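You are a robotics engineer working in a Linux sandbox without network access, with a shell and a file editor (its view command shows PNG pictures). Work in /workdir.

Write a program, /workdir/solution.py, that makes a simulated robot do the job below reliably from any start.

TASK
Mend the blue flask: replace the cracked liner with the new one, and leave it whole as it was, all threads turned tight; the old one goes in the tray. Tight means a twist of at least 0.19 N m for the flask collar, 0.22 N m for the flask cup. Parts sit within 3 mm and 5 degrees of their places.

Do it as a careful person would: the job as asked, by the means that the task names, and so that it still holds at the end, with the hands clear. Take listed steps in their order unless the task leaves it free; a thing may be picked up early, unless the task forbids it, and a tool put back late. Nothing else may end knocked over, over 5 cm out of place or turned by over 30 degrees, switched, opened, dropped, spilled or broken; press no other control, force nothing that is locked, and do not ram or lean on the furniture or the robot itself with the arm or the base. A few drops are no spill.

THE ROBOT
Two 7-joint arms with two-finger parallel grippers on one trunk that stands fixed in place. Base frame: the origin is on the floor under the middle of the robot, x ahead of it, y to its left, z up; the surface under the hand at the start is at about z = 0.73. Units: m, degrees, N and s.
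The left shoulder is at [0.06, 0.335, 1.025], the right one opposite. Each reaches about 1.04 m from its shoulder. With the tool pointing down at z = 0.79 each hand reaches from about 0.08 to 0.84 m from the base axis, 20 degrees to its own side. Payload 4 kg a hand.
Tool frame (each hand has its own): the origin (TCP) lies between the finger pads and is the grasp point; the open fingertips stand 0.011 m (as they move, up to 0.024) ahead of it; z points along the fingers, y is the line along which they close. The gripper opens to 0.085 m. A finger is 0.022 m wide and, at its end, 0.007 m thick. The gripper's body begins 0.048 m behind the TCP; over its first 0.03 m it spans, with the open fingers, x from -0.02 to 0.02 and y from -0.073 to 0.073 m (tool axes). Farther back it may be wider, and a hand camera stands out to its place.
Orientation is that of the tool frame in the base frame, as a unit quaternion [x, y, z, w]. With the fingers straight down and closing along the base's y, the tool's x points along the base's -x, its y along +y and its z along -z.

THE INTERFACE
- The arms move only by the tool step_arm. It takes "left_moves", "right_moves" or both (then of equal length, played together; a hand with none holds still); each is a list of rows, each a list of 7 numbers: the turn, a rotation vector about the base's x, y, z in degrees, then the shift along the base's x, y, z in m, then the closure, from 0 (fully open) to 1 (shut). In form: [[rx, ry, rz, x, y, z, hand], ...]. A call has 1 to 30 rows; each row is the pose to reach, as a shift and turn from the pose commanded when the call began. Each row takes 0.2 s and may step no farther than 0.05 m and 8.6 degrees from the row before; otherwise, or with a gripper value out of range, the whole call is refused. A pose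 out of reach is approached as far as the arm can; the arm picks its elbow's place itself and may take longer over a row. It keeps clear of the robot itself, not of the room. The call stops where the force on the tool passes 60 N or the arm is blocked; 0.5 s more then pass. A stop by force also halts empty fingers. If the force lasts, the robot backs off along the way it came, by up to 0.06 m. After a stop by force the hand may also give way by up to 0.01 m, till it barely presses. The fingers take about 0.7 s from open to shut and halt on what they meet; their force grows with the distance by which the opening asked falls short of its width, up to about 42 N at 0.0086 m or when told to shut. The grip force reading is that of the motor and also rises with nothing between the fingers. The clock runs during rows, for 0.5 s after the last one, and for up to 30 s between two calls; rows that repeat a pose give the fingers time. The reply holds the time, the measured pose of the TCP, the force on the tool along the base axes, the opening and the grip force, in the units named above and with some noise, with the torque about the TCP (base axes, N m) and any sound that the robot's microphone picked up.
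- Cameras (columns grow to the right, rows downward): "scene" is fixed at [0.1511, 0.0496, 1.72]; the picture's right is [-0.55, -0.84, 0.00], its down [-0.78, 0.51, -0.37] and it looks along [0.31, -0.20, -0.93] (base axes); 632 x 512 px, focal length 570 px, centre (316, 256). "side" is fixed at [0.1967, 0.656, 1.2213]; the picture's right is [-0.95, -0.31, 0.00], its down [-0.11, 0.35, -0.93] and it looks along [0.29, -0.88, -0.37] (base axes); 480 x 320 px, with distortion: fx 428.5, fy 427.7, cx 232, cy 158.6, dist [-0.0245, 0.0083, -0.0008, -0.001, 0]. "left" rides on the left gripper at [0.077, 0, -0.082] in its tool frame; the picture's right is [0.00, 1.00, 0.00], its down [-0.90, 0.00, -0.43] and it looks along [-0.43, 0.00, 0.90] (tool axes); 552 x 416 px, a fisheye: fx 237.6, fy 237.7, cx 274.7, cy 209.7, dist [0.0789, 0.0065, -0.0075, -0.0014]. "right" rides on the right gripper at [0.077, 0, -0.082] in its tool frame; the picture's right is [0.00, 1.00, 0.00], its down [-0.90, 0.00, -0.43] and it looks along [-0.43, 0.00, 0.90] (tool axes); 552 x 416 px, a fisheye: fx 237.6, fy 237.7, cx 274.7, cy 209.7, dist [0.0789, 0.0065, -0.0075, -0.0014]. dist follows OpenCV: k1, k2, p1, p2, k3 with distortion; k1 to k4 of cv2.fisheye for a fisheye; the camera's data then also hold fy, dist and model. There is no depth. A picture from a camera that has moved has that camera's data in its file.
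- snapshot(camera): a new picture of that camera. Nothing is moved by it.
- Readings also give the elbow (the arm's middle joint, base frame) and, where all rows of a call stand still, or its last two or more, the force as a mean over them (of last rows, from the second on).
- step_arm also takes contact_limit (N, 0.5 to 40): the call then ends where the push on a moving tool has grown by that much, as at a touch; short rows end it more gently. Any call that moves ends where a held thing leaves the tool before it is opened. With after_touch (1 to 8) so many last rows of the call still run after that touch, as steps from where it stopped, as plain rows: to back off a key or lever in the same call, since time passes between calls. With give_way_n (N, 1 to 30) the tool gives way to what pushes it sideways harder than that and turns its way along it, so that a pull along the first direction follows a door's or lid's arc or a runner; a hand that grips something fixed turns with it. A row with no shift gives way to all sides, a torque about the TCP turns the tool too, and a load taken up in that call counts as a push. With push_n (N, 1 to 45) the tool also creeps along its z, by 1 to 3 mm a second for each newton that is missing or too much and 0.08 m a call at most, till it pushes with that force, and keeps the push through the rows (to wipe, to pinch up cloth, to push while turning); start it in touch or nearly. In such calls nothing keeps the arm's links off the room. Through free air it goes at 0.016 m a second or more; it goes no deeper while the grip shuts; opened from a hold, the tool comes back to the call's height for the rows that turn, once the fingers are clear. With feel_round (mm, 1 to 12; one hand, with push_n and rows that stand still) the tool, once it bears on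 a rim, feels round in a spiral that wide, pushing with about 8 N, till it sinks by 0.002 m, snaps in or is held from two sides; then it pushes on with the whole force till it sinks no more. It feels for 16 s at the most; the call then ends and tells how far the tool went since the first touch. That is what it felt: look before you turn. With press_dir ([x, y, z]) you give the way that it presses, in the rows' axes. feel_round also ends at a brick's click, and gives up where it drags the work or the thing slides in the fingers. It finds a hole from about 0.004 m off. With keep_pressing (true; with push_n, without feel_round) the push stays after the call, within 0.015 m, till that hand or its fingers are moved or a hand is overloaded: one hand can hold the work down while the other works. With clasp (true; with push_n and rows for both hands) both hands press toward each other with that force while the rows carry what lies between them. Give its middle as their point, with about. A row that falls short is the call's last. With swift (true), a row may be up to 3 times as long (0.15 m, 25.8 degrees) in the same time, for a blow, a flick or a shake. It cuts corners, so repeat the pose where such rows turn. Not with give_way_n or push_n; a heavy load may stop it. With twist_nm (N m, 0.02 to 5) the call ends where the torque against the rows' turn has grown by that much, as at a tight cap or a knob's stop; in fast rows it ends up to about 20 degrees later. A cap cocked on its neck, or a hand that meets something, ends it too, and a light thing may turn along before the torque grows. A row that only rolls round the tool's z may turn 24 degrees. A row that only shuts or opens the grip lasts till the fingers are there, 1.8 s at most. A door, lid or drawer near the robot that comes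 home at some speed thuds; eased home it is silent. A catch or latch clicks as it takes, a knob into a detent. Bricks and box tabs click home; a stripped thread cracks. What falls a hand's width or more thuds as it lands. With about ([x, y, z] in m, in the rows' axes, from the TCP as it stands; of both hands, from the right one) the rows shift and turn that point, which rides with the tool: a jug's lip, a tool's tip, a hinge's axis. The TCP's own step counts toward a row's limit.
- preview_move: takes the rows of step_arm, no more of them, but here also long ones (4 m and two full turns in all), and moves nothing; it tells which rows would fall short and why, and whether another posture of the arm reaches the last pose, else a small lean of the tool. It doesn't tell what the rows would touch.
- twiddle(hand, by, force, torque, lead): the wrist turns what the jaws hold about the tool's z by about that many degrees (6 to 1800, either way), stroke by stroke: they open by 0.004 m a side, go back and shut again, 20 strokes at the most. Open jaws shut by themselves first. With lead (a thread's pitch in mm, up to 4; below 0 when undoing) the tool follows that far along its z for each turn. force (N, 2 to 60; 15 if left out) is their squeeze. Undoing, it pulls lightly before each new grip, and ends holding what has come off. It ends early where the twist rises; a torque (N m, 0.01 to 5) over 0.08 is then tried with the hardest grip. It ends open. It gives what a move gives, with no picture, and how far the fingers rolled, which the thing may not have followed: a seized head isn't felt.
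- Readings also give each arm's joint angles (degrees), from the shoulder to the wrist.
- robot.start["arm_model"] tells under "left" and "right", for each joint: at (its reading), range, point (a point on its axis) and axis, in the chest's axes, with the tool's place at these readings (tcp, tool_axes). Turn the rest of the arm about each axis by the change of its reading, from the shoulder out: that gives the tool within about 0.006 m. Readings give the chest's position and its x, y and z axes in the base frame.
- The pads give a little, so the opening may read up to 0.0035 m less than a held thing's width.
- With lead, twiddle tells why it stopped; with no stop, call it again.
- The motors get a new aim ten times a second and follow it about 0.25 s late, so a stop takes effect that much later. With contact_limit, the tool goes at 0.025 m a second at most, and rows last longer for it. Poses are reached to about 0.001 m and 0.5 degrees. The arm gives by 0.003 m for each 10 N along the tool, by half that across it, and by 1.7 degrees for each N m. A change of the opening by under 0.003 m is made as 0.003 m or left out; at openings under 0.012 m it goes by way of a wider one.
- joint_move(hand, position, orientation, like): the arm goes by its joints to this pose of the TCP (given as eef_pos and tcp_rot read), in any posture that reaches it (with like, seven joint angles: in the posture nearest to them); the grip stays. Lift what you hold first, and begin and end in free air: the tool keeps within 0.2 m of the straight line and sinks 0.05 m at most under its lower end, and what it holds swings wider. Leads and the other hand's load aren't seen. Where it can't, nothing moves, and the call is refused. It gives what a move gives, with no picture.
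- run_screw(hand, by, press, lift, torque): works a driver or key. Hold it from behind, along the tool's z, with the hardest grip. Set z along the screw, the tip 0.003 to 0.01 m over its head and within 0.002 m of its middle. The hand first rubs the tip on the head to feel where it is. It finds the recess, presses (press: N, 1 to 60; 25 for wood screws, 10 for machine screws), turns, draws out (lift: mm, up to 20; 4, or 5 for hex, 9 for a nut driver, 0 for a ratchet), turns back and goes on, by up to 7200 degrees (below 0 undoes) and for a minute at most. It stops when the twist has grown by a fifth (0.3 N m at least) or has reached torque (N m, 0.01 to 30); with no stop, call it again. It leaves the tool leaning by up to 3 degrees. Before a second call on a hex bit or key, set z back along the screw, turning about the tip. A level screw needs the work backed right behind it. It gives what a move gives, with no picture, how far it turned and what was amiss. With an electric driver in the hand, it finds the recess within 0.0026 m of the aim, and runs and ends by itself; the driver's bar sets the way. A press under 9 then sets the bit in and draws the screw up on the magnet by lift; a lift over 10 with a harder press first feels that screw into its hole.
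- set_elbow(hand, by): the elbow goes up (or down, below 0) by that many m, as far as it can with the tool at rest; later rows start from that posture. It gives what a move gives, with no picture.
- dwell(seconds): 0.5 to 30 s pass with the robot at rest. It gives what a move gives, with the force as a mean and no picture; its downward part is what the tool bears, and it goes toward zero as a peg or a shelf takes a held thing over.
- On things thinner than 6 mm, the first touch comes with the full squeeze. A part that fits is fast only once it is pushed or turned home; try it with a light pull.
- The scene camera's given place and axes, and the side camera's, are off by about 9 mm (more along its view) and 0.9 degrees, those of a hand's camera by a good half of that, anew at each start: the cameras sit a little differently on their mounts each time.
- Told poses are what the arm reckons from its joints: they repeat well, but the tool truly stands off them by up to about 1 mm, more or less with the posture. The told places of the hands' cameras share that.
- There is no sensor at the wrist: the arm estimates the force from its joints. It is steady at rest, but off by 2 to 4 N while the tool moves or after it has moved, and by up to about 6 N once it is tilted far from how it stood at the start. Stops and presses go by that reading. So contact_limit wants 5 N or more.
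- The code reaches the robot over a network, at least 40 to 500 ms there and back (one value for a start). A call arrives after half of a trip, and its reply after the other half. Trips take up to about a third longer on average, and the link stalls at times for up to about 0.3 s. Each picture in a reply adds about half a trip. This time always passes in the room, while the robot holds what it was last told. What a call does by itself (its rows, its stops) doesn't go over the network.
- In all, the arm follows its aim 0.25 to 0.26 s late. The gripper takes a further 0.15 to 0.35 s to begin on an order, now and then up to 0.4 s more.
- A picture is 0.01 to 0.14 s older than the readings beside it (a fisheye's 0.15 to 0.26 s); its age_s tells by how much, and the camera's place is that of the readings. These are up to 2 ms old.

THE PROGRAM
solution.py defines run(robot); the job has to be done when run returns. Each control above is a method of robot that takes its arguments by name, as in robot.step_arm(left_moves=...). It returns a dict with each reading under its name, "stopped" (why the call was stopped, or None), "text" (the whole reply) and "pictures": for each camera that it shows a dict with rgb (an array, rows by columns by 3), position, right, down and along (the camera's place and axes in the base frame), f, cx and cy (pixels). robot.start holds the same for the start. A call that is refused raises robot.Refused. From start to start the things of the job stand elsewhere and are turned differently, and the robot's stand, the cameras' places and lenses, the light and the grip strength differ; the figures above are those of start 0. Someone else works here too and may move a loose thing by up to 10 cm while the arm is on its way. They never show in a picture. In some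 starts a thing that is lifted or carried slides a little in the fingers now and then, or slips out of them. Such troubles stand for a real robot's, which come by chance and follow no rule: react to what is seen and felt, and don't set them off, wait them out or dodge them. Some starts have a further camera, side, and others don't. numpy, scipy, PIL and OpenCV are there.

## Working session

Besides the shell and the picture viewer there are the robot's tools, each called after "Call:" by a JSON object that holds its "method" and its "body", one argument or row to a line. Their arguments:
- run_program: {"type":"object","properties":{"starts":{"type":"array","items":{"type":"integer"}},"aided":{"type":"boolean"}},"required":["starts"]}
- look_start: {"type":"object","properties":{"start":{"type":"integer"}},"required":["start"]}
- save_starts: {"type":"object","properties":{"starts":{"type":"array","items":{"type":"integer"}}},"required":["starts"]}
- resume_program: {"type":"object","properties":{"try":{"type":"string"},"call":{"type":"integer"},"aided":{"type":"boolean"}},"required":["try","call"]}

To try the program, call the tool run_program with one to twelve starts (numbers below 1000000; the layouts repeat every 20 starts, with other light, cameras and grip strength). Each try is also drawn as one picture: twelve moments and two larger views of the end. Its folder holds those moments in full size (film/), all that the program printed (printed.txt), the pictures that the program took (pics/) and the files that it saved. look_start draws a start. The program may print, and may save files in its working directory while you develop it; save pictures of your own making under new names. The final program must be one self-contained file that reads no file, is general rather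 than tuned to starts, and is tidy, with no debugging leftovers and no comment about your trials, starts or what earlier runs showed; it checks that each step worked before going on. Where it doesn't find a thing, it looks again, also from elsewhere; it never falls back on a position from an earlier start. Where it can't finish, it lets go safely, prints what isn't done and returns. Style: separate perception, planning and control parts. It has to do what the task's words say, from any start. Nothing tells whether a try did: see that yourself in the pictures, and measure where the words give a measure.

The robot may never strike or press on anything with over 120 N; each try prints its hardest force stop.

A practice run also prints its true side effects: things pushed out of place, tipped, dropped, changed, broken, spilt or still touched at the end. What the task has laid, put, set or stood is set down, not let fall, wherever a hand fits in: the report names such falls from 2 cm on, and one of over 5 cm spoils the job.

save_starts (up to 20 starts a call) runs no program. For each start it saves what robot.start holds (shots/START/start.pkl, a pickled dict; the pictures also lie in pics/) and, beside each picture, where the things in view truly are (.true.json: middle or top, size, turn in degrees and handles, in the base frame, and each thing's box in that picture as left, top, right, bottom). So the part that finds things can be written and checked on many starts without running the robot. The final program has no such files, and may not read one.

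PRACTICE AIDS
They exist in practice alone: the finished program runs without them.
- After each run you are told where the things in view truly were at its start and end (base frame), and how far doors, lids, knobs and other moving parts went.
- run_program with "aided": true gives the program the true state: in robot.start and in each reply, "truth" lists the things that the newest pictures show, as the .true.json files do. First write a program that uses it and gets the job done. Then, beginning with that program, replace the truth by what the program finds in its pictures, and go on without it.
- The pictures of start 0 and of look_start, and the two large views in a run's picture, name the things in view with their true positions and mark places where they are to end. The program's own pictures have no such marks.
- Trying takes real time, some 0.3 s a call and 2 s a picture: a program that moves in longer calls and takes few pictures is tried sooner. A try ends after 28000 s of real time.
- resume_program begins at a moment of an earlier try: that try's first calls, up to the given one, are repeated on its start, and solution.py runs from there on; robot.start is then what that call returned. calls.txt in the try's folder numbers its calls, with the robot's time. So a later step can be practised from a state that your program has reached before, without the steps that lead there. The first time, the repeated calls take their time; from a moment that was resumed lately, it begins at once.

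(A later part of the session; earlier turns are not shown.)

```bash
cd /workdir && cat src/a_head.py src/b_view.py
```

```text
"""Mend the blue flask: swap its cracked liner for the new one and screw it together again.

The left hand holds the casing from the side while the right hand works from above.
The file has five parts: known shapes, perception, planning, control and the job itself.
Lengths are in metres and angles in degrees, in the robot's base frame.
"""
from contextlib import suppress
from copy import copy
from dataclasses import dataclass, replace
from functools import cached_property, partial
from itertools import chain, combinations, islice

import cv2
import numpy as np
from numpy.lib.stride_tricks import sliding_window_view
from scipy import ndimage
from scipy.spatial.transform import Rotation


def say(*a):
    pass


# ======================================================================================
# Known shapes
# ======================================================================================

TABLE_GUESS = 0.73
UP = np.array([0.0, 0.0, 1.0])
FULL_GAP = 0.085
CAMERA_IN_TOOL = np.array([0.077, 0.0, -0.082])
CAMERA_AXES_IN_TOOL = np.array([[0.0, 1.0, 0.0], [-0.902, 0.0, -0.432], [-0.432, 0.0, 0.902]])


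def wrap(angle):
    return (angle + 180.0) % 360.0 - 180.0


def heading(angle):
    return np.array([np.cos(np.radians(angle)), np.sin(np.radians(angle))])


def rotation(vector):
    return Rotation.from_rotvec(vector, degrees=True).as_matrix()


def at(xy, z):
    return np.array([xy[0], xy[1], z], float)


@dataclass(frozen=True)
class Shape:
    """A round part. Its outline and its circular edges (the top one first) are (radius, height over its foot)."""
    name: str
    outline: tuple
    rings: tuple
    colour: str
    grip_height: float = 0.0    # of the tool's centre over the foot
    width: float = 0.0          # where it is gripped
    seat: float = 0.0           # of its foot over the casing's foot, when it is in place
    pitch: float = 0.0          # of its thread

    @property
    def height(self):
        return self.outline[-1][1]

    @property
    def radius(self):
        return max(radius for radius, _ in self.outline)

    @property
    def thread(self):
        """How far over its place the part rests before it is screwed on."""
        return 0.006 if self.pitch else 0.0

    @property
    def turns(self):
        """The angle from the start of its thread to the end."""
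        return 360 * self.thread / self.pitch

    def radius_at(self, height):
        radii, heights = np.transpose(self.outline)
        return np.interp(height, heights, radii, left=0.0, right=0.0)


def in_millimetres(*pairs):
    return tuple((a / 1000, b / 1000) for a, b in pairs)


CASING = Shape("casing", in_millimetres((32.5, 0), (32.5, 126), (29.5, 126.1), (29.5, 138), (26.3, 138.1), (26.3, 150)),
               in_millimetres((24, 150), (26.3, 150), (32.5, 126), (32.5, 0)), "blue", 0.085, 0.065)
BARREL = replace(CASING, outline=CASING.outline[:2], rings=CASING.rings[2:])    # what the cup leaves in view
NEW_LINER = Shape("new liner",
                  in_millimetres((21, 0), (23, 4), (23, 140), (22, 146), (19.5, 151.5), (16.5, 155), (16.5, 174)),
                  in_millimetres((13.3, 174), (16.5, 174), (16.5, 155)), "dark", 0.180, 0.033, 0.008)
OLD_LINER = replace(NEW_LINER, name="cracked liner")
COLLAR = Shape("collar", in_millimetres((29, 0), (29, 22), (20.3, 31), (20.3, 37.5)),
               in_millimetres((20.3, 37.5), (17.3, 37.5), (29, 22), (29, 0)), "black", 0.026, 0.058, 0.138, 0.003)
STOPPER = Shape("stopper", in_millimetres((12.5, 0), (13, 14.9), (19, 15), (19, 29), (17, 31)),
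                in_millimetres((18.3, 30.3), (19, 15)), "red", 0.0345, 0.038, 0.167)
CUP = Shape("cup", in_millimetres((32.5, 0), (32.5, 38), (28.2, 76.5), (27, 79), (25, 80)),
            in_millimetres((27, 79), (32.5, 0)), "cream", 0.046, 0.065, 0.126, 0.004)
ASSEMBLY = (NEW_LINER, COLLAR, STOPPER, CUP)
PARTS = (OLD_LINER, *ASSEMBLY)
TRAY_SIZE = np.array([0.23, 0.13, 0.03])
TRAY_FLOOR = 0.004


def flask_shape(parts):
    """The casing with these parts in place, as one shape."""
    parts = [CASING, *parts]
    corners = sorted({round(part.seat + height, 5) for part in parts for _, height in part.outline})
    heights = [corners[0]] + [h + d for h in corners[1:-1] for d in (-1e-6, 1e-6)] + [corners[-1] - 1e-6]
    outline = tuple((max(float(part.radius_at(h - part.seat)) for part in parts), h) for h in heights)
    parts.sort(key=lambda part: -part.seat - part.height)
    rings = tuple((radius, part.seat + height) for part in parts for radius, height in part.rings)
    return Shape("flask", outline, rings, parts[0].colour)


def hand_boxes(gap):
    """The fingers and the palm as boxes (low corner, high corner) in the tool frame, at a finger gap."""
    tip = 0.0245 - 0.0135 * (gap / FULL_GAP) ** 3
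    half = gap / 2
    boxes = [((-0.030, -0.040, -0.090), (0.030, 0.040, -0.064))]
    for side in (-1, 1):
        for inner, outer, back, front, width in ((half, half + 0.010, tip - 0.040, tip, 0.011),
                                                 (half + 0.004, half + 0.031, tip - 0.062, tip - 0.040, 0.016),
                                                 (half / 2 + 0.008, half + 0.031, -0.085, tip - 0.055, 0.020)):
            low, high = sorted((side * inner, side * outer))
            boxes.append(((-width, low, back), (width, high, front)))
    return np.array(boxes)


def box_points(box, step):
    """Points on the faces of a box."""
    axes = [np.linspace(low, high, int(np.ceil((high - low) / step)) + 1) for low, high in zip(*box)]
    points = np.stack(np.meshgrid(*axes, indexing="ij"), -1).reshape(-1, 3)
    return points[(np.isclose(points, box[0]) | np.isclose(points, box[1])).any(1)]


# ======================================================================================
# Perception: pictures and the calibration of the hand cameras
# ======================================================================================

def ramp(value, low, high):
    """0 at low and beyond, 1 at high and beyond."""
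    return np.clip((value - low) / (high - low), 0.0, 1.0)


class Camera:
    """What is learnt about a hand camera: how it sits on its mount and how it sees wood."""

    def __init__(self):
        self.mount = np.zeros(6)
        self.wood = np.zeros(2)


class View:
    """One picture of a hand camera, placed in the base frame."""

    def __init__(self, picture, camera, gap):
        self.picture, self.camera, self.gap = picture, camera, gap
        self.told_origin = np.array(picture["position"], float)
        self.told_axes = Rotation.from_matrix([picture[k] for k in ("right", "down", "along")]).as_matrix()
        self.focal = np.array([picture["f"], picture["fy"]])
        self.centre = np.array([picture["cx"], picture["cy"]])
        self.log = cv2.GaussianBlur(np.log(picture["rgb"].astype(np.float32) + 8), (0, 0), 0.7)
        self.place(camera.mount)

    def place(self, mount):
        self.origin = self.told_origin + mount[3:] @ self.told_axes
        self.axes = rotation(mount[:3]).T @ self.told_axes
        self.clear = self.unhidden()

    def trim(self, shift):
        """Corrects the camera's mount so that what this view shows appears moved by a shift."""
        self.camera.mount[3:] += self.told_axes @ shift
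        self.place(self.camera.mount)

    def distort(self, angle):
        return angle * np.polyval([*self.picture["dist"][::-1], 1.0], angle * angle)

    def project(self, points):
        local = (points - self.origin) @ self.axes.T
        spread = np.hypot(local[..., 0], local[..., 1]) + 1e-9
        angle = np.minimum(np.arctan2(spread, local[..., 2]), 1.45)
        return self.centre + self.focal * local[..., :2] * (self.distort(angle) / spread)[..., None]

    def bearings(self, pixels):
        """Unit rays through pixels, in the camera's own axes."""
        flat = (pixels - self.centre) / self.focal
        spread = np.linalg.norm(flat, axis=-1) + 1e-9
        angles = np.linspace(0, 1.4, 600)
        angle = np.interp(spread, self.distort(angles), angles)
        return np.concatenate([flat * (np.sin(angle) / spread)[..., None], np.cos(angle)[..., None]], -1)

    def read(self, image, pixels):
        """Values of an image at pixels of any shape; zero outside it."""
        flat = pixels.reshape(-1, 2).astype(np.float32)
        padded = np.resize(flat, (len(flat) // 1024 + 1, 1024, 2))
        values = cv2.remap(image, padded, None, cv2.INTER_LINEAR)
        return values.reshape(-1, *image.shape[2:])[:len(flat)].reshape(*pixels.shape[:-1], *image.shape[2:])

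    def unhidden(self):
        """1 where the picture shows the room, 0 on the hand's own fingers and outside the lens."""
        mask = np.zeros(self.log.shape[:2], np.uint8)
        cv2.circle(mask, tuple(self.centre.round().astype(int)), 268, 1, -1)
        for box in hand_boxes(self.gap):
            points = (box_points(box, 0.01) - CAMERA_IN_TOOL) @ CAMERA_AXES_IN_TOOL.T
            pixels = self.project(self.told_origin + points @ self.told_axes)
            cv2.fillConvexPoly(mask, cv2.convexHull(pixels.round().astype(np.int32)), 0)
        return cv2.erode(mask, np.ones((5, 5)), borderValue=0).astype(np.float32)

    def past(self, shape, pose):
        """This view less the pixels that a held part covers."""
        circle = pose.circle()
        points = np.vstack([pose.foot + height * pose.axis + (radius + 0.002) * circle
                            for radius, height in shape.outline])
        view, outline = copy(self), cv2.convexHull(self.project(points).round().astype(np.int32))
        view.clear = cv2.fillConvexPoly(self.clear.copy(), outline, 0)
        return view

    @cached_property
    def chroma(self):
        """Red against green and green against blue."""
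        return -np.diff(cv2.GaussianBlur(self.log, (0, 0), 0.8), axis=2)

    @cached_property
    def tones(self):
        """Brightness and two colour differences, for finding edges."""
        mix = np.array([[0.33, 0.34, 0.33], [1.0, -1.0, 0.0], [0.0, 1.0, -1.0]], np.float32)
        tones = cv2.GaussianBlur(self.picture["rgb"].astype(np.float32) @ mix.T, (0, 0), 0.8)
        return tones * (130 / max(np.percentile(tones[..., 0][self.clear > 0], 80), 30)).astype(np.float32)

    @cached_property
    def colours(self):
        """How much each pixel looks like each material, from 0 to 1."""
        red, yellow = np.moveaxis(self.chroma - self.camera.wood.astype(np.float32), 2, 0)
        wood = ramp(yellow, -0.28, -0.16) * ramp(yellow, 0.30, 0.20) * ramp(abs(red), 0.17, 0.10)
        light = self.log[..., 1]
        shade = light - np.percentile(light[self.clear > 0], 80)
        pale = ramp(yellow, -0.14, -0.24) * ramp(yellow, -0.85, -0.75) * ramp(abs(red + 0.12), 0.26, 0.18)
        return {"wood": wood,
                "blue": ramp(yellow, -0.62, -0.78) * ramp(red, -0.18, -0.30),
                "red": ramp(red, 0.25, 0.45),
                "cream": pale * ramp(yellow + red, -0.72, -0.58) * ramp(shade, -0.9, -0.5),
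                "pale": pale,
                "dull": pale * ramp(shade, 0.25, -0.1),
                "black": ramp(yellow, -0.15, -0.3) * ramp(shade, -0.4, -0.8),
                "dark": ramp(yellow, -0.1, -0.25) * (0.4 + 0.6 * ramp(shade, -0.4, -1.2))}


class Grid:
    """Square cells over the part of the table that the hands can work on."""

    def __init__(self, step, low=(0.12, -0.66), high=(0.92, 0.66)):
        self.step, self.low = step, np.array(low)
        self.xy = np.stack(np.meshgrid(*[np.arange(a, b, step) for a, b in zip(low, high)], indexing="ij"), -1)

    def points(self, z):
        return np.dstack([self.xy, np.full(self.xy.shape[:2], z)])

    def read(self, image, xy):
        cells = np.moveaxis((np.asarray(xy) - self.low) / self.step, -1, 0)
        values = ndimage.map_coordinates(image, cells.reshape(2, -1), order=1, mode="nearest")
        return values.reshape(cells.shape[1:])


def learn_wood(views):
    """The commonest colour of the table top in the pictures of one camera."""
    points = Grid(0.01, (0.36, -0.3), (0.56, 0.3)).points(TABLE_GUESS)
    samples = []
    for view in views:
        pixels = view.project(points)
        samples.append(view.read(view.chroma, pixels)[view.read(view.clear, pixels) > 0.99])
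    samples = np.concatenate(samples)
    return np.median(samples[samples[:, 1] > np.percentile(samples[:, 1], 45)], axis=0)


def grain_map(view, grid, table):
    """The wood grain as seen from straight above, and where it is seen well."""
    points = grid.points(table)
    pixels = view.project(points)
    light = view.read(view.log.mean(2), pixels)
    near = np.linalg.norm(points - view.origin, axis=2) < 1.55 * (view.origin[2] - table)
    good = ((view.read(view.colours["wood"] * view.clear, pixels) > 0.5) & near).astype(np.float32)
    good = cv2.erode(cv2.medianBlur(good, 5), np.ones((5, 5)))
    mean = cv2.GaussianBlur(light * good, (0, 0), 3.5) / (cv2.GaussianBlur(good, (0, 0), 3.5) + 1e-6)
    return cv2.GaussianBlur(np.clip(light - mean, -0.08, 0.08) * good, (0, 0), 0.7), good


def match_grain(first, second, reach, half=20):
    """Cells of the first grain map, where they lie in the second, and the 2x2 weight of each match."""
    (grain_a, good_a), (grain_b, good_b) = first, second
    shared = cv2.blur(good_a * good_b, (2 * half + 1,) * 2)
    edge, matches = half + reach, []
    for row in range(edge, shared.shape[0] - edge - 1, 3 * half // 2):
        for col in range(edge, shared.shape[1] - edge - 1, 3 * half // 2):
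            if shared[row, col] < 0.75:
                continue
            score = cv2.matchTemplate(grain_b[row - edge:row + edge + 1, col - edge:col + edge + 1],
                                      grain_a[row - half:row + half + 1, col - half:col + half + 1],
                                      cv2.TM_CCORR_NORMED)
            i, j = np.unravel_index(score.argmax(), score.shape)
            if score[i, j] < 0.45 or min(i, j) == 0 or max(i, j) == 2 * reach:
                continue
            s = score[i - 1:i + 2, j - 1:j + 2].astype(float)
            cross = (s[0, 2] + s[2, 0] - s[0, 0] - s[2, 2]) / 4
            curve = np.array([[2 * s[1, 1] - s[0, 1] - s[2, 1], cross], [cross, 2 * s[1, 1] - s[1, 0] - s[1, 2]]])
            if np.linalg.eigvalsh(curve)[0] < 0.01:
                continue
            peak = np.linalg.solve(curve, [(s[2, 1] - s[0, 1]) / 2, (s[1, 2] - s[1, 0]) / 2])
            if abs(peak).max() < 1.5:
                cell = np.array([row, col])
                matches.append((cell, cell + peak + (i - reach, j - reach),
                                np.linalg.cholesky(curve / np.trace(curve) * 2).T))
    return matches


def calibrate(views):
    """Fits the cameras' mounts and the table's height so that the grain agrees between the views.

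    Returns the table's height and the number of grain patches that agree within a millimetre.
    """
    cameras = list({id(view.camera): view.camera for view in views}.values())
    owner = np.array([cameras.index(view.camera) for view in views])
    told_origin = np.array([view.told_origin for view in views])
    told_axes = np.array([view.told_axes for view in views])
    mount_spread = np.array([0.6, 0.6, 0.6, 0.004, 0.004, 0.004])
    pose_spread = np.array([0.04, 0.04, 0.04, 0.0003, 0.0003, 0.0003])
    grid, unknowns = Grid(0.0016), np.zeros(1 + 6 * len(cameras) + 6 * len(views))

    def unpack(x):
        mounts = x[1:1 + 6 * len(cameras)].reshape(-1, 6) * mount_spread
        return TABLE_GUESS + 0.001 * x[0], mounts, mounts[owner] + x[-6 * len(views):].reshape(-1, 6) * pose_spread

    def misfit(x):
        table, _, poses = unpack(x)
        origins = told_origin + np.einsum("ni,nij->nj", poses[:, 3:], told_axes)
        axes = np.einsum("nji,njk->nik", rotation(poses[:, :3]), told_axes)
        rays = np.einsum("mpi,mpij->mpj", bearings, axes[pairs])
        hits = origins[pairs] + rays * ((table - origins[pairs][..., 2]) / rays[..., 2])[..., None]
        return np.einsum("mij,mj->mi", weights, hits[:, 0, :2] - hits[:, 1, :2])

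    for reach in (14, 4):
        table = unpack(unknowns)[0]
        maps = [grain_map(view, grid, table) for view in views]
        pairs, bearings, weights = [], [], []
        for pair in combinations(range(len(views)), 2):
            for *cells, weight in match_grain(maps[pair[0]], maps[pair[1]], reach):
                pairs.append(pair)
                weights.append(weight)
                bearings.append([views[k].bearings(views[k].project(at(grid.low + grid.step * cell, table)))
                                 for k, cell in zip(pair, cells)])
        if len(pairs) < 30:
            return table, 0
        pairs, bearings, weights = np.array(pairs), np.array(bearings), np.array(weights)
        for tolerance in (0.006, 0.002, 0.0008, 0.0005):
            errors = misfit(unknowns)
            trust = 1 / np.sqrt(1 + (errors ** 2).sum(1, keepdims=True) / tolerance ** 2) / (1.5 * tolerance)
            slopes = np.array([((misfit(unknowns + 1e-3 * step) - errors) * trust).ravel() / 1e-3
                               for step in np.eye(len(unknowns))])
            unknowns = unknowns - np.linalg.solve(slopes @ slopes.T + np.eye(len(unknowns)),
                                                  slopes @ (errors * trust).ravel() + unknowns)
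        table, mounts, _ = unpack(unknowns)
        for camera, mount in zip(cameras, mounts):
            camera.mount = mount
        for view in views:
            view.place(view.camera.mount)
    say('calib', len(pairs), np.median(np.linalg.norm(misfit(unknowns), axis=1)) * 1000, unknowns[-6 * len(views):].reshape(-1, 6).std(0))
    return table, int((np.linalg.norm(misfit(unknowns), axis=1) < 0.001).sum())
```

```bash
cd /workdir && cat src/f_job.py
```

```text
# ======================================================================================
# The job
# ======================================================================================

ATTEMPTS = 12
STROKE = 210.0              # of the wrist when it turns a thread
TIGHT, FIRM = 0.45, 0.75    # N m, with a wide margin over what either thread needs


class Job:
    """Works step by step from what is known of the scene; after a trouble it clears its hands and looks anew."""

    def __init__(self, robot):
        self.rig = Rig(robot)
        self.left, self.right = self.rig.left, self.rig.right
        self.scene = None
        self.home = None            # where the flask belongs
        self.secured = 0            # how many parts of the assembly are checked to be in place
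        self.stowed = False         # whether the old liner is checked to be in the tray

    # ---- looking

    def tour(self, attempt):
        """Pictures of the table from many sides, taken with both hands."""
        hands, views = (self.left, self.right), []
        for hand in hands:
            position, roll = hand.position + 0.02 * UP, -100 * hand.arm.side
            hand.change_posture(position, hand.arm.down(position, roll), hand.arm.upright_joints(position, roll))
        for poses in zip(*(hand.arm.survey_poses(attempt) for hand in hands)):
            self.rig.move(dict(zip(hands, poses)), settle=True)
            views += [hand.look() for hand in hands]
        self.rig.move({hand: hand.arm.rest_pose() for hand in hands})
        return views

    def survey(self, attempt):
        views = self.tour(attempt)
        if self.scene is None:
            for hand in (self.left, self.right):
                hand.camera.wood = learn_wood([view for view in views if view.camera is hand.camera])
            table, patches = calibrate(views)
            say('cal', table, self.left.camera.mount, self.left.camera.wood, self.right.camera.mount, self.right.camera.wood)
            if patches < 200:
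                raise Trouble("the table top is not seen well enough")
            scene = read_scene(views, table, [OLD_LINER, COLLAR, STOPPER, CUP], {})
        else:
            scene = read_scene(views, self.scene.table, self.scene.fitted, self.scene.loose)
        if scene is None:
            raise Trouble("the flask or the tray is not found")
        scene.barred = self.scene.barred if self.scene else ()
        self.scene, self.stowed = scene, False
        say('scene', [p.name for p in scene.fitted], scene.flask.xy, {p.name: q.xy for p, q in scene.loose.items()})

    def watch(self, views):
        """Follows the things that have been moved, as far as the views show them; tells whether any was."""
        scene = self.scene
        tray = find_tray(views, scene.table, scene.tray)
        moved, scene.tray = tray is not scene.tray, tray
        for part, known in list(scene.loose.items()):
            pose = track(part, views, known, partial(scene.vacant, part))
            if pose and np.linalg.norm(pose.xy - known.xy) > 0.01:
                scene.loose[part], moved = pose, True
                say('MOVED', part.name, known.xy, pose.xy)
        if scene.hold is None:
            pose = track(flask_shape(scene.fitted), views, scene.flask, None)
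            if pose and np.linalg.norm(pose.xy - scene.flask.xy) > 0.01:
                say('MOVED flask', scene.flask.xy, pose.xy)
                scene.flask, moved = pose, True
        return moved

    def fly(self, hand, position, orientation):
        """Takes an empty hand up, over to a place and down to it."""
        height = max(self.scene.table + TRAVEL_HEIGHT, position[2])
        if np.linalg.norm(hand.position[:2] - position[:2]) > 0.015:
            if hand.position[2] < height - 0.01:
                hand.go(at(hand.position, height))
            hand.raise_elbow()
            hand.go(at(position, height), orientation)
        if np.linalg.norm(hand.position - position) > 0.003 or abs(hand.orientation - orientation).max() > 0.02:
            hand.go(position, orientation, 0.02)

    def check_hold(self):
        """Makes sure that the flask still stands upright in the left hand; gives that hand's view."""
        view = self.left.look()
        if self.left.follow_load(view)[1]:
            raise Trouble("the flask has moved in the left hand")
        return view

    def measure_flask(self):
        """Finds the held flask's axis from two opposite sides, which cancels and corrects the camera's error."""
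        scene, hand, views = self.scene, self.right, []
        shape = flask_shape(scene.fitted)
        above = at(scene.flask.xy, scene.table + TRAVEL_HEIGHT - 0.01)
        for roll in (90, -90):
            self.fly(hand, above, RIGHT.down(above, roll))
            views.append(hand.look())
        side_view = self.check_hold()
        first, second = (fit(shape, [view], scene.flask, 0.006) for view in views)
        say('flask', [p.name for p in scene.fitted], first.xy, second.xy, round(first.quality, 2), round(second.quality, 2))
        if min(first.quality, second.quality) < SEEN or np.linalg.norm(first.xy - second.xy) > 0.008:
            raise Trouble("the flask does not look as it should")
        scene.flask = Pose((first.foot + second.foot) / 2, UP)
        views[0].trim(scene.flask.foot - first.foot)
        views[1].place(hand.camera.mount)
        if not scene.fitted:
            side_view.trim(scene.flask.foot - fit(CASING, [side_view], scene.flask, 0.005, 0.004).foot)
        self.watch(views)

    def lift_of(self, part):
        """How far over its place the holding hand's camera shows a threaded part; endless if it does not show it."""
        view, seat = self.left.look(), self.scene.flask.foot + part.seat * UP
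        poses = [fit(part, [view], Pose(seat + lift * UP, UP), 0.007, 0.003) for lift in np.arange(0, 0.017, 0.004)]
        pose = max(poses, key=lambda pose: pose.quality)
        say('height', part.name, pose.foot - seat, round(pose.quality, 2))
        return pose.foot[2] - seat[2] if pose.quality > 0.3 else np.inf

    def locate(self, hand, part):
        """Finds a loose part from high up and confirms it from just above; gives the orientation for the grip."""
        scene = self.scene
        if part not in scene.loose:
            raise Trouble(f"the {part.name} is not found")
        hand.set_gap(open_gap(part))
        for close in (False, True) * 4:
            known = scene.loose[part]
            plan = plan_grip(scene, hand.arm, part, known.foot)
            if plan is None:
                raise Trouble(f"the {part.name} cannot be gripped where it stands")
            orientation = plan[1]
            hover = known.foot[2] + part.height + 0.03 if close else scene.table + TRAVEL_HEIGHT
            self.fly(hand, at(grip_position(part, known.foot, orientation), hover), orientation)
            pose = track(part, [hand.look()], known, partial(scene.vacant, part))
            say('locate', part.name, close, pose and (pose.xy - known.xy, round(pose.quality, 2)))
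            if pose and (not close or np.linalg.norm(pose.xy - known.xy) < 0.006):
                scene.loose[part] = Pose(scene.ground(pose.xy), UP)
                if close:
                    return orientation
            elif not close:
                break
        raise Trouble(f"the {part.name} does not keep its place")

    # ---- moving parts

    def close_on(self, hand, part, foot, orientation):
        """Comes down over a part with open fingers and grips it."""
        position = grip_position(part, foot, orientation)
        hand.set_gap(open_gap(part))
        hand.go(at(position, foot[2] + part.height + 0.03), orientation, 0.02)
        if hand.feel(position - hand.position, 9.0):
            raise Trouble(f"the fingers met something on the way to the {part.name}")
        hand.grip(part, foot)

    def pick_up(self, hand, part):
        orientation = self.locate(hand, part)
        self.close_on(hand, part, self.scene.loose[part].foot, orientation)
        del self.scene.loose[part]
        hand.note_load()

    def carry(self, hand, xy, orientation, height):
        """Lifts the held part till its foot is at least at a height, and takes it over a place."""
        start = hand.load_pose
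        route = plan_route(self.scene, hand.arm, hand.load.part, start.xy, xy, height)
        if route is None:
            raise Trouble(f"there is no free way for the {hand.load.part.name}")
        waypoints, z = route
        step = 0.01 if z < self.scene.table + 0.05 else 0.025
        hand.bring(at(start.xy, z), hand.orientation, 0.02)
        hand.raise_elbow()
        for point in waypoints[:-1]:
            hand.bring(at(point, z), hand.arm.down(point, hand.roll, hand.load.lean), step)
        hand.bring(at(xy, z), orientation, step)

    def let_go(self, hand):
        if hand.load:
            hand.set_gap(open_gap(hand.load.part))
        hand.go(at(hand.position, max(self.scene.table + TRAVEL_HEIGHT, hand.position[2] + 0.04)))

    def set_down(self, hand, wish=None):
        """Carries the held part to a place that is seen to be free, the wished one if it is, and stands it there."""
        scene, part = self.scene, hand.load.part
        height = scene.over_flask if wish is None else scene.clearing_height(part)
        for _ in range(5):
            plan = plan_set_down(scene, hand.arm, hand.load, wish)
            if plan is None:
                raise Trouble(f"there is no room to set the {part.name} down")
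            foot, orientation = plan
            self.carry(hand, foot[:2], orientation, height)
            view = hand.look()
            if self.watch([view.past(part, hand.load_pose)]):
                wish = None
            elif not hand.follow_load(view)[1]:
                break
        else:
            raise Trouble("things do not keep their places")
        if hand.load_pose.foot[2] > foot[2] + 0.05:
            hand.bring(foot + 0.04 * UP, orientation, 0.02)
        above = hand.lower(foot[2])
        say('down', part.name, hand.load_pose.foot - foot)
        if above > 0.026:
            raise Trouble(f"something is in the way of the {part.name}", (hand.arm, foot))
        scene.loose[part] = Pose(at(hand.load_pose.xy, foot[2]), UP)
        self.let_go(hand)

    def move_aside(self, part, arm, place):
        hand = self.left if arm is LEFT else self.right
        self.pick_up(hand, part)
        self.set_down(hand, place)
        hand.go(*arm.rest_pose())
        hand.set_gap(FULL_GAP)

    def make_room(self):
        """Takes a part away that hems another in or, if that does not help, lets the hands pass closer to things."""
        move = plan_making_room(self.scene)
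        say('room', move and (move[0].name, move[1].side, move[2]))
        if move:
            self.move_aside(*move)
        elif self.scene.margin > LEAST_MARGIN:
            self.scene.margin = LEAST_MARGIN
        else:
            raise Trouble("there is no room to work on the flask")

    # ---- holding the flask

    def take_hold(self):
        scene = self.scene
        plan = plan_work(scene)
        if plan is None:
            self.make_room()
            return
        hold, moves = plan
        say('hold', hold, [(part.name, arm.side, place) for part, arm, place in moves])
        for move in moves:
            self.move_aside(*move)
        if not hold_fits(scene, hold, 0.0):
            raise Trouble("something stands in the way of the hold")
        start = scene.flask.xy
        self.reach_for_flask(hold)
        if self.home is None:
            self.home = start
        if hold.lift:
            self.shift_flask(hold)

    def reach_for_flask(self, hold):
        """Brings the left hand beside the flask and, if nothing has been moved meanwhile, grips it."""
        scene, left = self.scene, self.left
        if left.points_down:
            left.change_posture(*SIDEWAYS_REST, SIDEWAYS_JOINTS)
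        position, orientation = scene.hold_pose(scene.flask.xy, hold.azimuth, STANDOFF)
        left.go(at(position, scene.table + TRAVEL_HEIGHT), orientation)
        if self.watch([self.right.look(), left.look()]):
            raise Trouble("something has been moved")
        scene.hold = hold
        self.grasp_flask((STANDOFF, STANDOFF / 2))

    def grasp_flask(self, stations):
        """Looks at the flask from stations on the way in, and closes the left hand round it."""
        scene, left, views = self.scene, self.left, []
        for back in stations:
            left.go(*scene.hold_pose(scene.flask.xy, scene.hold.azimuth, back), step=0.025)
            views.append(left.look())
            pose = fit(flask_shape(scene.fitted), views, scene.flask, 0.005 if back else 0.012)
            say('side', pose.foot - scene.flask.foot, round(pose.quality, 2))
            if pose.quality < SEEN:
                raise Trouble("the flask is not where it was")
            scene.flask = pose
        if left.feel(scene.hold_pose(scene.flask.xy, scene.hold.azimuth)[0] - left.position, 9.0):
            raise Trouble("the fingers met something on the way to the flask")
        left.grip(BARREL, scene.flask.foot)
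        left.note_load()

    def shift_flask(self, way):
        """Carries the flask to a spot, lets it find its feet and grips it anew."""
        scene, left = self.scene, self.left
        for xy in (scene.flask.xy, way.spot):
            left.bring(at(xy, scene.table + way.lift), left.orientation, 0.015)
        left.lower(scene.table)
        say('shift', left.load_pose.foot[2] - scene.table)
        scene.flask = Pose(at(left.load_pose.xy, scene.table), UP)
        left.set_gap(FULL_GAP)
        self.grasp_flask((0.0,))

    def release_flask(self):
        """Opens the left hand, draws it back from the flask and raises it."""
        scene, left = self.scene, self.left
        if left.load and left.load_pose.foot[2] > scene.table + 0.005:
            left.lower(scene.table)
            scene.flask = Pose(at(left.load_pose.xy, scene.table), UP)
        left.set_gap(FULL_GAP)
        ahead = at(heading(scene.hold.azimuth), 0.0)
        back = np.clip(STANDOFF - (scene.flask.foot - left.position) @ ahead, 0.0, STANDOFF)
        left.go(left.position - back * ahead, step=0.02)
        scene.hold = None
        left.go(at(left.position, scene.table + TRAVEL_HEIGHT))

    def put_flask_back(self):
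        """Brings the flask back to its place if it was shifted, with another hold if need be, and lets go of it."""
        scene = self.scene
        self.right.go(*RIGHT.rest_pose())
        if np.linalg.norm(scene.flask.xy - self.home) > 0.02:
            way = plan_return(scene, self.home)
            say('return', way, scene.hold)
            if way is None:
                print("The flask stays where it was worked on: the way back to its place is not free.")
            else:
                if scene.hold and scene.hold.azimuth != way.azimuth:
                    self.release_flask()
                if scene.hold is None:
                    self.reach_for_flask(way)
                self.shift_flask(way)
        if scene.hold:
            self.release_flask()
        self.home = None

    # ---- threads

    def regrip(self, part, undone, roll):
        """Opens, rolls the wrist and takes a threaded part again; undone is how far it stands from tight."""
        hand = self.right
        foot = self.scene.flask.foot + (part.seat + np.clip(part.pitch * undone / 360, 0, part.thread)) * UP
        hand.set_gap(open_gap(part))
        if hand.orientation[2, 2] < -0.999 and abs(roll - hand.roll) > 30:
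            hand.turn(roll - hand.roll, 18)
        hand.go(foot + part.grip_height * UP, RIGHT.down(foot, roll))
        hand.grip(part, foot)

    def unscrew(self, part, start):
        """Turns a part, which is undone by some angle at the start, stroke by stroke till a light pull frees it."""
        for undone in start + STROKE * np.arange(8):
            at_end = undone >= part.turns
            if at_end and self.pull_free():
                return
            if undone > start:
                self.regrip(part, undone, -STROKE / 2)
            if at_end:      # one that only rests on its thread will not turn back before it has been turned on a little
                self.right.turn(-30, 7.2, push_n=5, twist_nm=0.32)
            if self.right.turn(STROKE, 7.5, part.pitch * STROKE / 360):
                raise Trouble(f"the {part.name} does not turn")
        raise Trouble(f"the {part.name} does not come off")

    def twist(self, samples):
        """The torque between the two hands about the vertical, as both feel it."""
        total = 0.0
        for sample in range(samples):
            if sample:
                self.rig.call("dwell", seconds=0.5)
            total += self.right.reading("ft_torque")[2] - self.left.reading("ft_torque")[2]
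        return total / (2 * samples)

    def tighten(self, slack, undone):
        """Turns on in small steps; tells whether it is tight, which takes a firmer twist short of the thread's end."""
        start = self.right.roll
        for _ in range(14):
            self.right.turn(-1.5, 1.5)
            say('tight', round(self.right.roll, 1), round(self.twist(1) - slack, 2))
            needed = TIGHT if start - self.right.roll > undone + 5 else FIRM
            if self.twist(1) - slack > needed and self.twist(4) - slack > TIGHT:
                return True
        return False

    def screw_on(self, part):
        hand, undone = self.right, part.turns
        self.regrip(part, undone, STROKE / 2)
        slack = self.twist(4)
        for _ in range(16):
            if hand.roll < 20 - STROKE / 2:
                self.regrip(part, undone, STROKE / 2)
            start, room = hand.roll, hand.roll + STROKE / 2
            angle, pace = (undone - 40, 7.2) if undone > 60 else (75, 2.5)
            stopped = hand.turn(-min(angle, room), pace, push_n=5, twist_nm=0.32)
            say('screw', part.name, stopped, round(undone - start + hand.roll), hand.position, round(slack, 2))
            if stopped and self.tighten(slack, undone - start + hand.roll):
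                say('TIGHT at', round(undone - start + hand.roll))
                return
            undone -= start - hand.roll
        raise Trouble(f"the {part.name} does not get tight")

    # ---- taking apart and putting together

    def pull_free(self):
        """Tries the gripped part with two light pulls; tells whether it came off, and eases back if it did not."""
        left, right, part = self.left, self.right, self.right.load.part
        before = {hand: (hand.position, hand.orientation) for hand in (left, right)}
        apart = right.position[2] - left.position[2]
        right.note_load()
        self.scene.fitted.remove(part)
        for _ in range(2):
            right.feel(0.012 * UP, 15.0, 20 * (part is CUP))
            say('pull', part.name, round(right.position[2] - left.position[2] - apart, 4), right.reading('wrist_force'))
            if right.position[2] - left.position[2] > apart + 0.008:
                if left.load_pose.foot[2] > self.scene.table + 0.003:
                    left.go(*before[left], 0.004)
                return True
        self.scene.fitted.append(part)
        self.rig.move(before, 0.004, settle=True)
        return False

    def take_off(self, part):
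        scene, hand = self.scene, self.right
        self.measure_flask()
        loose = part.pitch > 0 and self.lift_of(part) > 0.0035
        foot = scene.flask.foot + (part.seat + loose * part.thread) * UP
        self.close_on(hand, part, foot, RIGHT.down(foot, -STROKE / 2 if part.pitch else -90))
        if part.pitch:
            self.unscrew(part, loose * part.turns)
        elif not self.pull_free():
            raise Trouble(f"the {part.name} is stuck")
        if part is CUP:     # it fits closely over the collar, and is kept turning so that it does not catch there
            hand.feel(0.04 * UP, 15.0, -0.6 * hand.roll)
        self.set_down(hand)

    def seat(self, part):
        """Lowers the held part into its place, feeling for the way in where it catches on a rim."""
        hand = self.right
        for attempt in range(3):
            if attempt:
                hand.feel_round(0.002 + 0.002 * attempt)
            above = hand.lower(self.scene.table + part.seat + part.thread)
            say('seat', part.name, round(above, 4), hand.load_pose.xy - self.scene.flask.xy)
            if above < (0.003 if part.pitch else 0.011):
                return
            if part.pitch and above < 0.02 and self.lift_of(part) < part.thread + 0.0025:
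                return
        raise Trouble(f"the {part.name} does not go into its place")

    def put_on(self, part):
        scene, hand = self.scene, self.right
        self.measure_flask()
        self.pick_up(hand, part)
        if not -2 < hand.load.lean < (26 if part is NEW_LINER else 2):
            self.set_down(hand)
            return
        orientation = RIGHT.down(scene.flask.xy, STROKE / 2 if part.pitch else 0, hand.load.lean)
        self.carry(hand, scene.flask.xy, orientation, scene.over_flask)
        sunk, turned = hand.follow_load(hand.look())
        if turned or sunk > 0.008:
            self.set_down(hand)
            return
        self.check_hold()
        self.seat(part)
        scene.fitted.append(part)
        if part.pitch:
            self.screw_on(part)
        self.let_go(hand)
        if part.pitch and self.lift_of(part) > 0.0025:
            raise Trouble(f"the {part.name} has not gone all the way down")
        self.secured += 1

    def stow_old_liner(self):
        """Sees that the old liner stands in the tray, and takes it there if it does not."""
        scene, hand = self.scene, self.right
        self.locate(hand, OLD_LINER)
        self.watch([hand.look()])
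        self.stowed = scene.tray.outside(scene.loose[OLD_LINER].xy) < -0.02
        if self.stowed:
            self.let_go(hand)
        else:
            self.pick_up(hand, OLD_LINER)
            self.set_down(hand)

    # ---- the whole

    def next_step(self):
        """What is to be done next; None once the job is done."""
        scene, whole = self.scene, self.secured == len(ASSEMBLY)
        if OLD_LINER in scene.loose and not scene.in_tray(scene.loose[OLD_LINER].xy):
            return self.stow_old_liner
        if whole and not self.stowed:
            return self.stow_old_liner
        if whole:
            return None if self.home is None else self.put_flask_back
        if scene.hold is None:
            return self.take_hold
        if len(scene.fitted) > self.secured:
            return partial(self.take_off, scene.fitted[-1])
        return partial(self.put_on, ASSEMBLY[self.secured])

    def clear_hands(self):
        """Stands down what is carried, lets go of the flask and brings both hands up to rest."""
        scene = self.scene
        for hand in (self.right, self.left):
            if hand.closure == 1.0 and not hand.load:
                hand.set_gap(min(hand.gap + 0.02, FULL_GAP))
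        for hand in (self.right, self.left):
            if hand.points_down:
                if hand.load and hand.load.part not in scene.fitted:
                    self.set_down(hand)
                self.let_go(hand)
                hand.go(*hand.arm.rest_pose())
                hand.set_gap(FULL_GAP)
            else:
                if scene.hold:
                    self.release_flask()
                hand.go(*SIDEWAYS_REST)

    def give_up(self):
        """Lets go of everything as gently as it can, and tells what is not done."""
        scene = self.scene
        for hand in (self.right, self.left) if scene else ():
            with suppress(Trouble):
                if hand.points_down and hand.load and hand.load.part not in scene.fitted:
                    hand.lower(scene.table)
                    self.let_go(hand)
        with suppress(Trouble):
            if scene:
                self.clear_hands()
        for part in ASSEMBLY[self.secured:]:
            print(f"Not done: the {part.name} is not known to be in place on the flask.")
        if not self.stowed:
            print("Not done: the cracked liner is not known to be in the tray.")

    def mend(self):
        for attempt in range(ATTEMPTS):
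            try:
                if self.scene:
                    self.clear_hands()
                self.survey(attempt)
                for _ in range(30):
                    step = self.next_step()
                    if step is None:
                        print("Done: the flask is mended and the cracked liner is in the tray.")
                        return
                    step()
            except Trouble as trouble:
                print(f"Trouble: {trouble}.")
                if self.scene:
                    self.scene.barred += trouble.barred
                say('TROUBLE', trouble)
            except (IndexError, ValueError) as error:
                print(f"Trouble: no sense can be made of what is seen ({error}).")
                say('TROUBLE CRASH', error)
        self.give_up()


def run(robot):
    Job(robot).mend()
```

```bash
cd /workdir && cat src/e_control.py; ls runs/044_start3019/pics | sed -n 150,215p | tr '\n' ' '
```

```text
# ======================================================================================
# Control: the two hands
# ======================================================================================

class Trouble(Exception):
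    """A step did not work; barred holds (arm, place) if that is because an arm did not get to a place."""

    def __init__(self, message, *barred):
        super().__init__(message)
        self.barred = barred


@dataclass
class Load:
    """A part in a hand, with its pose in the tool frame and a view of it in that pose."""
    part: Shape
    pose: Pose
    view: View = None

    @property
    def lean(self):
        """Of the hand, when the part is upright."""
        return np.degrees(np.arctan2(self.pose.axis[0], -self.pose.axis[2]))


class Rig:
    """The robot with its newest readings."""

    def __init__(self, robot):
        self.robot, self.readings = robot, dict(robot.start)
        self.left, self.right = Hand(self, "left"), Hand(self, "right")

    def call(self, name, **arguments):
        try:
            reply = getattr(self.robot, name)(**arguments)
        except self.robot.Refused as refusal:
            raise Trouble(f"{name} was refused: {refusal}") from refusal
        self.readings.update(reply)
        return reply

    def move(self, goals, step=0.035, settle=False, **options):
        """Takes hands along straight lines to {hand: (position, orientation)}; tells whether it was stopped."""
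        legs = {hand: hand.leg(*goal) for hand, goal in goals.items()}
        count = int(max(1, *(np.ceil(max(np.linalg.norm(shift) / step, (abs(spin) + np.linalg.norm(tilt)) / 8))
                             for shift, spin, tilt in legs.values())))
        shares, done = [*np.arange(1, count + 1) / count] + [1.0] * settle, 0.0
        for first in range(0, len(shares), 20):
            batch, rows = shares[first:first + 20], {}
            for hand, (shift, spin, tilt) in legs.items():
                turns = [Rotation.from_rotvec(share * spin * UP, degrees=True)
                         * Rotation.from_rotvec(share * tilt, degrees=True) for share in (done, *batch)]
                rows[hand.name + "_moves"] = [
                    [*(turn * turns[0].inv()).as_rotvec(degrees=True), *(shift * (share - done)), hand.closure]
                    for share, turn in zip(batch, turns[1:])]
            if self.call("step_arm", **{key: np.array(r).tolist() for key, r in rows.items()}, **options)["stopped"]:
                return True
            done = batch[-1]
        return False


class Hand:
    """One arm with its gripper and camera."""

    def __init__(self, rig, name):
        self.rig, self.name, self.arm = rig, name, LEFT if name == "left" else RIGHT
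        self.camera, self.closure, self.load = Camera(), 0.0, None

    def reading(self, key):
        return np.array(self.rig.readings[f"{self.name}_{key}"], float)

    @property
    def position(self):
        return self.reading("eef_pos")

    @property
    def orientation(self):
        return Rotation.from_quat(self.reading("tcp_rot")).as_matrix()

    @property
    def roll(self):
        return self.arm.roll(self.position, self.orientation)

    @property
    def points_down(self):
        return self.orientation[2, 2] < -0.5

    @property
    def gap(self):
        return float(self.reading("finger_gap"))

    def look(self):
        return View(self.rig.call("snapshot", camera=self.name)["pictures"][self.name], self.camera, self.gap)

    # ---- the arm

    def leg(self, position, orientation):
        """Shift, turn about the vertical and remaining tilt to a pose; the wrist goes the way round that is open."""
        now, spin = self.orientation, 0.0
        if max(now[2, 2], orientation[2, 2]) < -0.7:
            wrist = -self.arm.side * self.reading("joint angles")[6]
            roll = wrist + wrap(self.arm.roll(self.position, now) - wrist)
            spin = (self.arm.roll(position, orientation) + self.arm.bearing(position)
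                    - roll - self.arm.bearing(self.position))
        tilt = Rotation.from_matrix(rotation(-spin * UP) @ orientation @ now.T).as_rotvec(degrees=True)
        return position - self.position, spin, tilt

    def change_posture(self, position, orientation, joints):
        self.rig.call("joint_move", hand=self.name, position=[float(v) for v in position],
                      orientation=Rotation.from_matrix(orientation).as_quat().tolist(),
                      like=[float(v) for v in joints])

    def go(self, position, orientation=None, step=0.035):
        """Moves through free air and checks that it arrives."""
        orientation = self.orientation if orientation is None else orientation
        stopped = self.rig.move({self: (position, orientation)}, step, settle=True)
        self.check_load()
        if stopped:
            raise Trouble(f"the {self.name} hand was stopped: {self.rig.readings['stopped']}", (self.arm, position))
        if np.linalg.norm(self.position - position) > 0.006:
            raise Trouble(f"the {self.name} hand fell short of a pose", (self.arm, position))

    def feel(self, shift, force, turn=0.0):
        """Moves slowly by a shift and a turn about the vertical, or till it touches something; tells whether it did."""
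        goal = self.position + shift, rotation(turn * UP) @ self.orientation
        touched = self.rig.move({self: goal}, 0.004, contact_limit=force)
        self.check_load()
        return touched

    def feel_round(self, width):
        """Presses on and searches in a small spiral for the way down."""
        self.rows([(0, 0)] * 2, push_n=8, feel_round=1000 * width)

    def rows(self, rows, **options):
        """Plays rows of turn about the vertical and rise; tells whether it was stopped."""
        moves = [[0.0, 0.0, float(turn), 0.0, 0.0, float(rise), self.closure] for turn, rise in rows]
        return bool(self.rig.call("step_arm", **{self.name + "_moves": moves}, **options)["stopped"])

    def turn(self, angle, pace, rise=0.0, **options):
        """Rolls about the vertical by pace degrees a row; tells whether it was stopped."""
        count = int(np.ceil(abs(angle) / pace))
        return self.rows(np.outer(np.arange(1, count + 1) / count, (angle, rise)), **options)

    def raise_elbow(self):
        """Brings the elbow back up, where it stays clear of what stands beside the robot."""
        highest = self.arm.elbow_and_wrist(self.position, self.orientation)
        if highest and np.linalg.norm(highest[0] - self.reading("elbow")) > 0.07:
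            self.rig.call("set_elbow", hand=self.name, by=float(highest[0][2] - self.reading("elbow")[2]))

    # ---- the fingers and what they hold

    def set_gap(self, gap):
        closure = float(np.clip(1 - gap / FULL_GAP, 0.0, 1.0))
        if closure != self.closure:
            self.closure, self.load = closure, None
            self.rows([(0, 0)])

    def grip(self, part, foot):
        """Shuts the fingers, which centres it between them, on a part that stands upright at foot."""
        self.set_gap(0.0)
        if not self.spans(part):
            raise Trouble(f"the {self.name} hand did not get hold of the {part.name}")
        pose = self.in_tool(Pose(foot, UP))
        self.load = Load(part, Pose(pose.foot * (1, 0, 1), pose.axis))

    def spans(self, part):
        return -0.005 < self.gap - part.width < 0.003

    def check_load(self):
        if self.load and not self.spans(self.load.part):
            part, self.load = self.load.part, None
            raise Trouble(f"the {part.name} has slipped out of the {self.name} hand")

    def in_tool(self, pose):
        return Pose((pose.foot - self.position) @ self.orientation, pose.axis @ self.orientation)

    def in_base(self, pose):
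        return Pose(self.position + self.orientation @ pose.foot, self.orientation @ pose.axis)

    @property
    def load_pose(self):
        return self.in_base(self.load.pose)

    def note_load(self):
        """Notes how the camera shows the freshly gripped part, so that a later slide can be told."""
        self.load.view = self.look()
        say('note', self.load.part.name, 0)

    def follow_load(self, view):
        """Corrects the held part's pose if it has slid between the fingers; gives how far it sank and turned."""
        load, hinge = self.load, self.orientation[:, 1]
        sunk, turned = find_slide(load.part, self.load_pose, load.view, view, self.position, hinge)
        turned *= abs(turned) > (4 if load.part.height > 0.05 else 7)
        if sunk or turned:
            load.pose, load.view = self.in_tool(self.load_pose.moved(-sunk * UP, turned * hinge, self.position)), view
        return sunk, turned

    def bring(self, foot, orientation, step=0.025):
        """Moves so that the foot of the held part comes to a place."""
        self.go(foot - orientation @ self.load.pose.foot, orientation, step)

    def lower(self, floor):
        """Lowers the held part till it bears on something; gives how far its foot then is over a floor."""
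        for _ in range(2):
            self.feel((floor - 0.012 - self.load_pose.foot[2]) * UP, 6.0)
            if self.load_pose.foot[2] < floor + 0.003:
                break
        return self.load_pose.foot[2] - floor
318_right.png 323_right.json 323_right.png 337_left.json 337_left.png 338_right.json 338_right.png 340_left.json 340_left.png 341_right.json 341_right.png 343_left.json 343_left.png 344_right.json 344_right.png 346_left.json 346_left.png 347_right.json 347_right.png 349_left.json 349_left.png 350_right.json 350_right.png 355_right.json 355_right.png 356_left.json 356_left.png 358_left.json 358_left.png 360_left.json 360_left.png 363_left.json 363_left.png 366_right.json 366_right.png 369_right.json 369_right.png 370_left.json 370_left.png 381_left.json 381_left.png 382_right.json 382_right.png 384_left.json 384_left.png 385_right.json 385_right.png 387_left.json 387_left.png 388_right.json 388_right.png 391_left.json 391_left.png 392_right.json 392_right.png 394_left.json 394_left.png 395_right.json 395_right.png 399_right.json 399_right.png 400_left.json 400_left.png 402_left.json 402_left.png 404_left.json 
```

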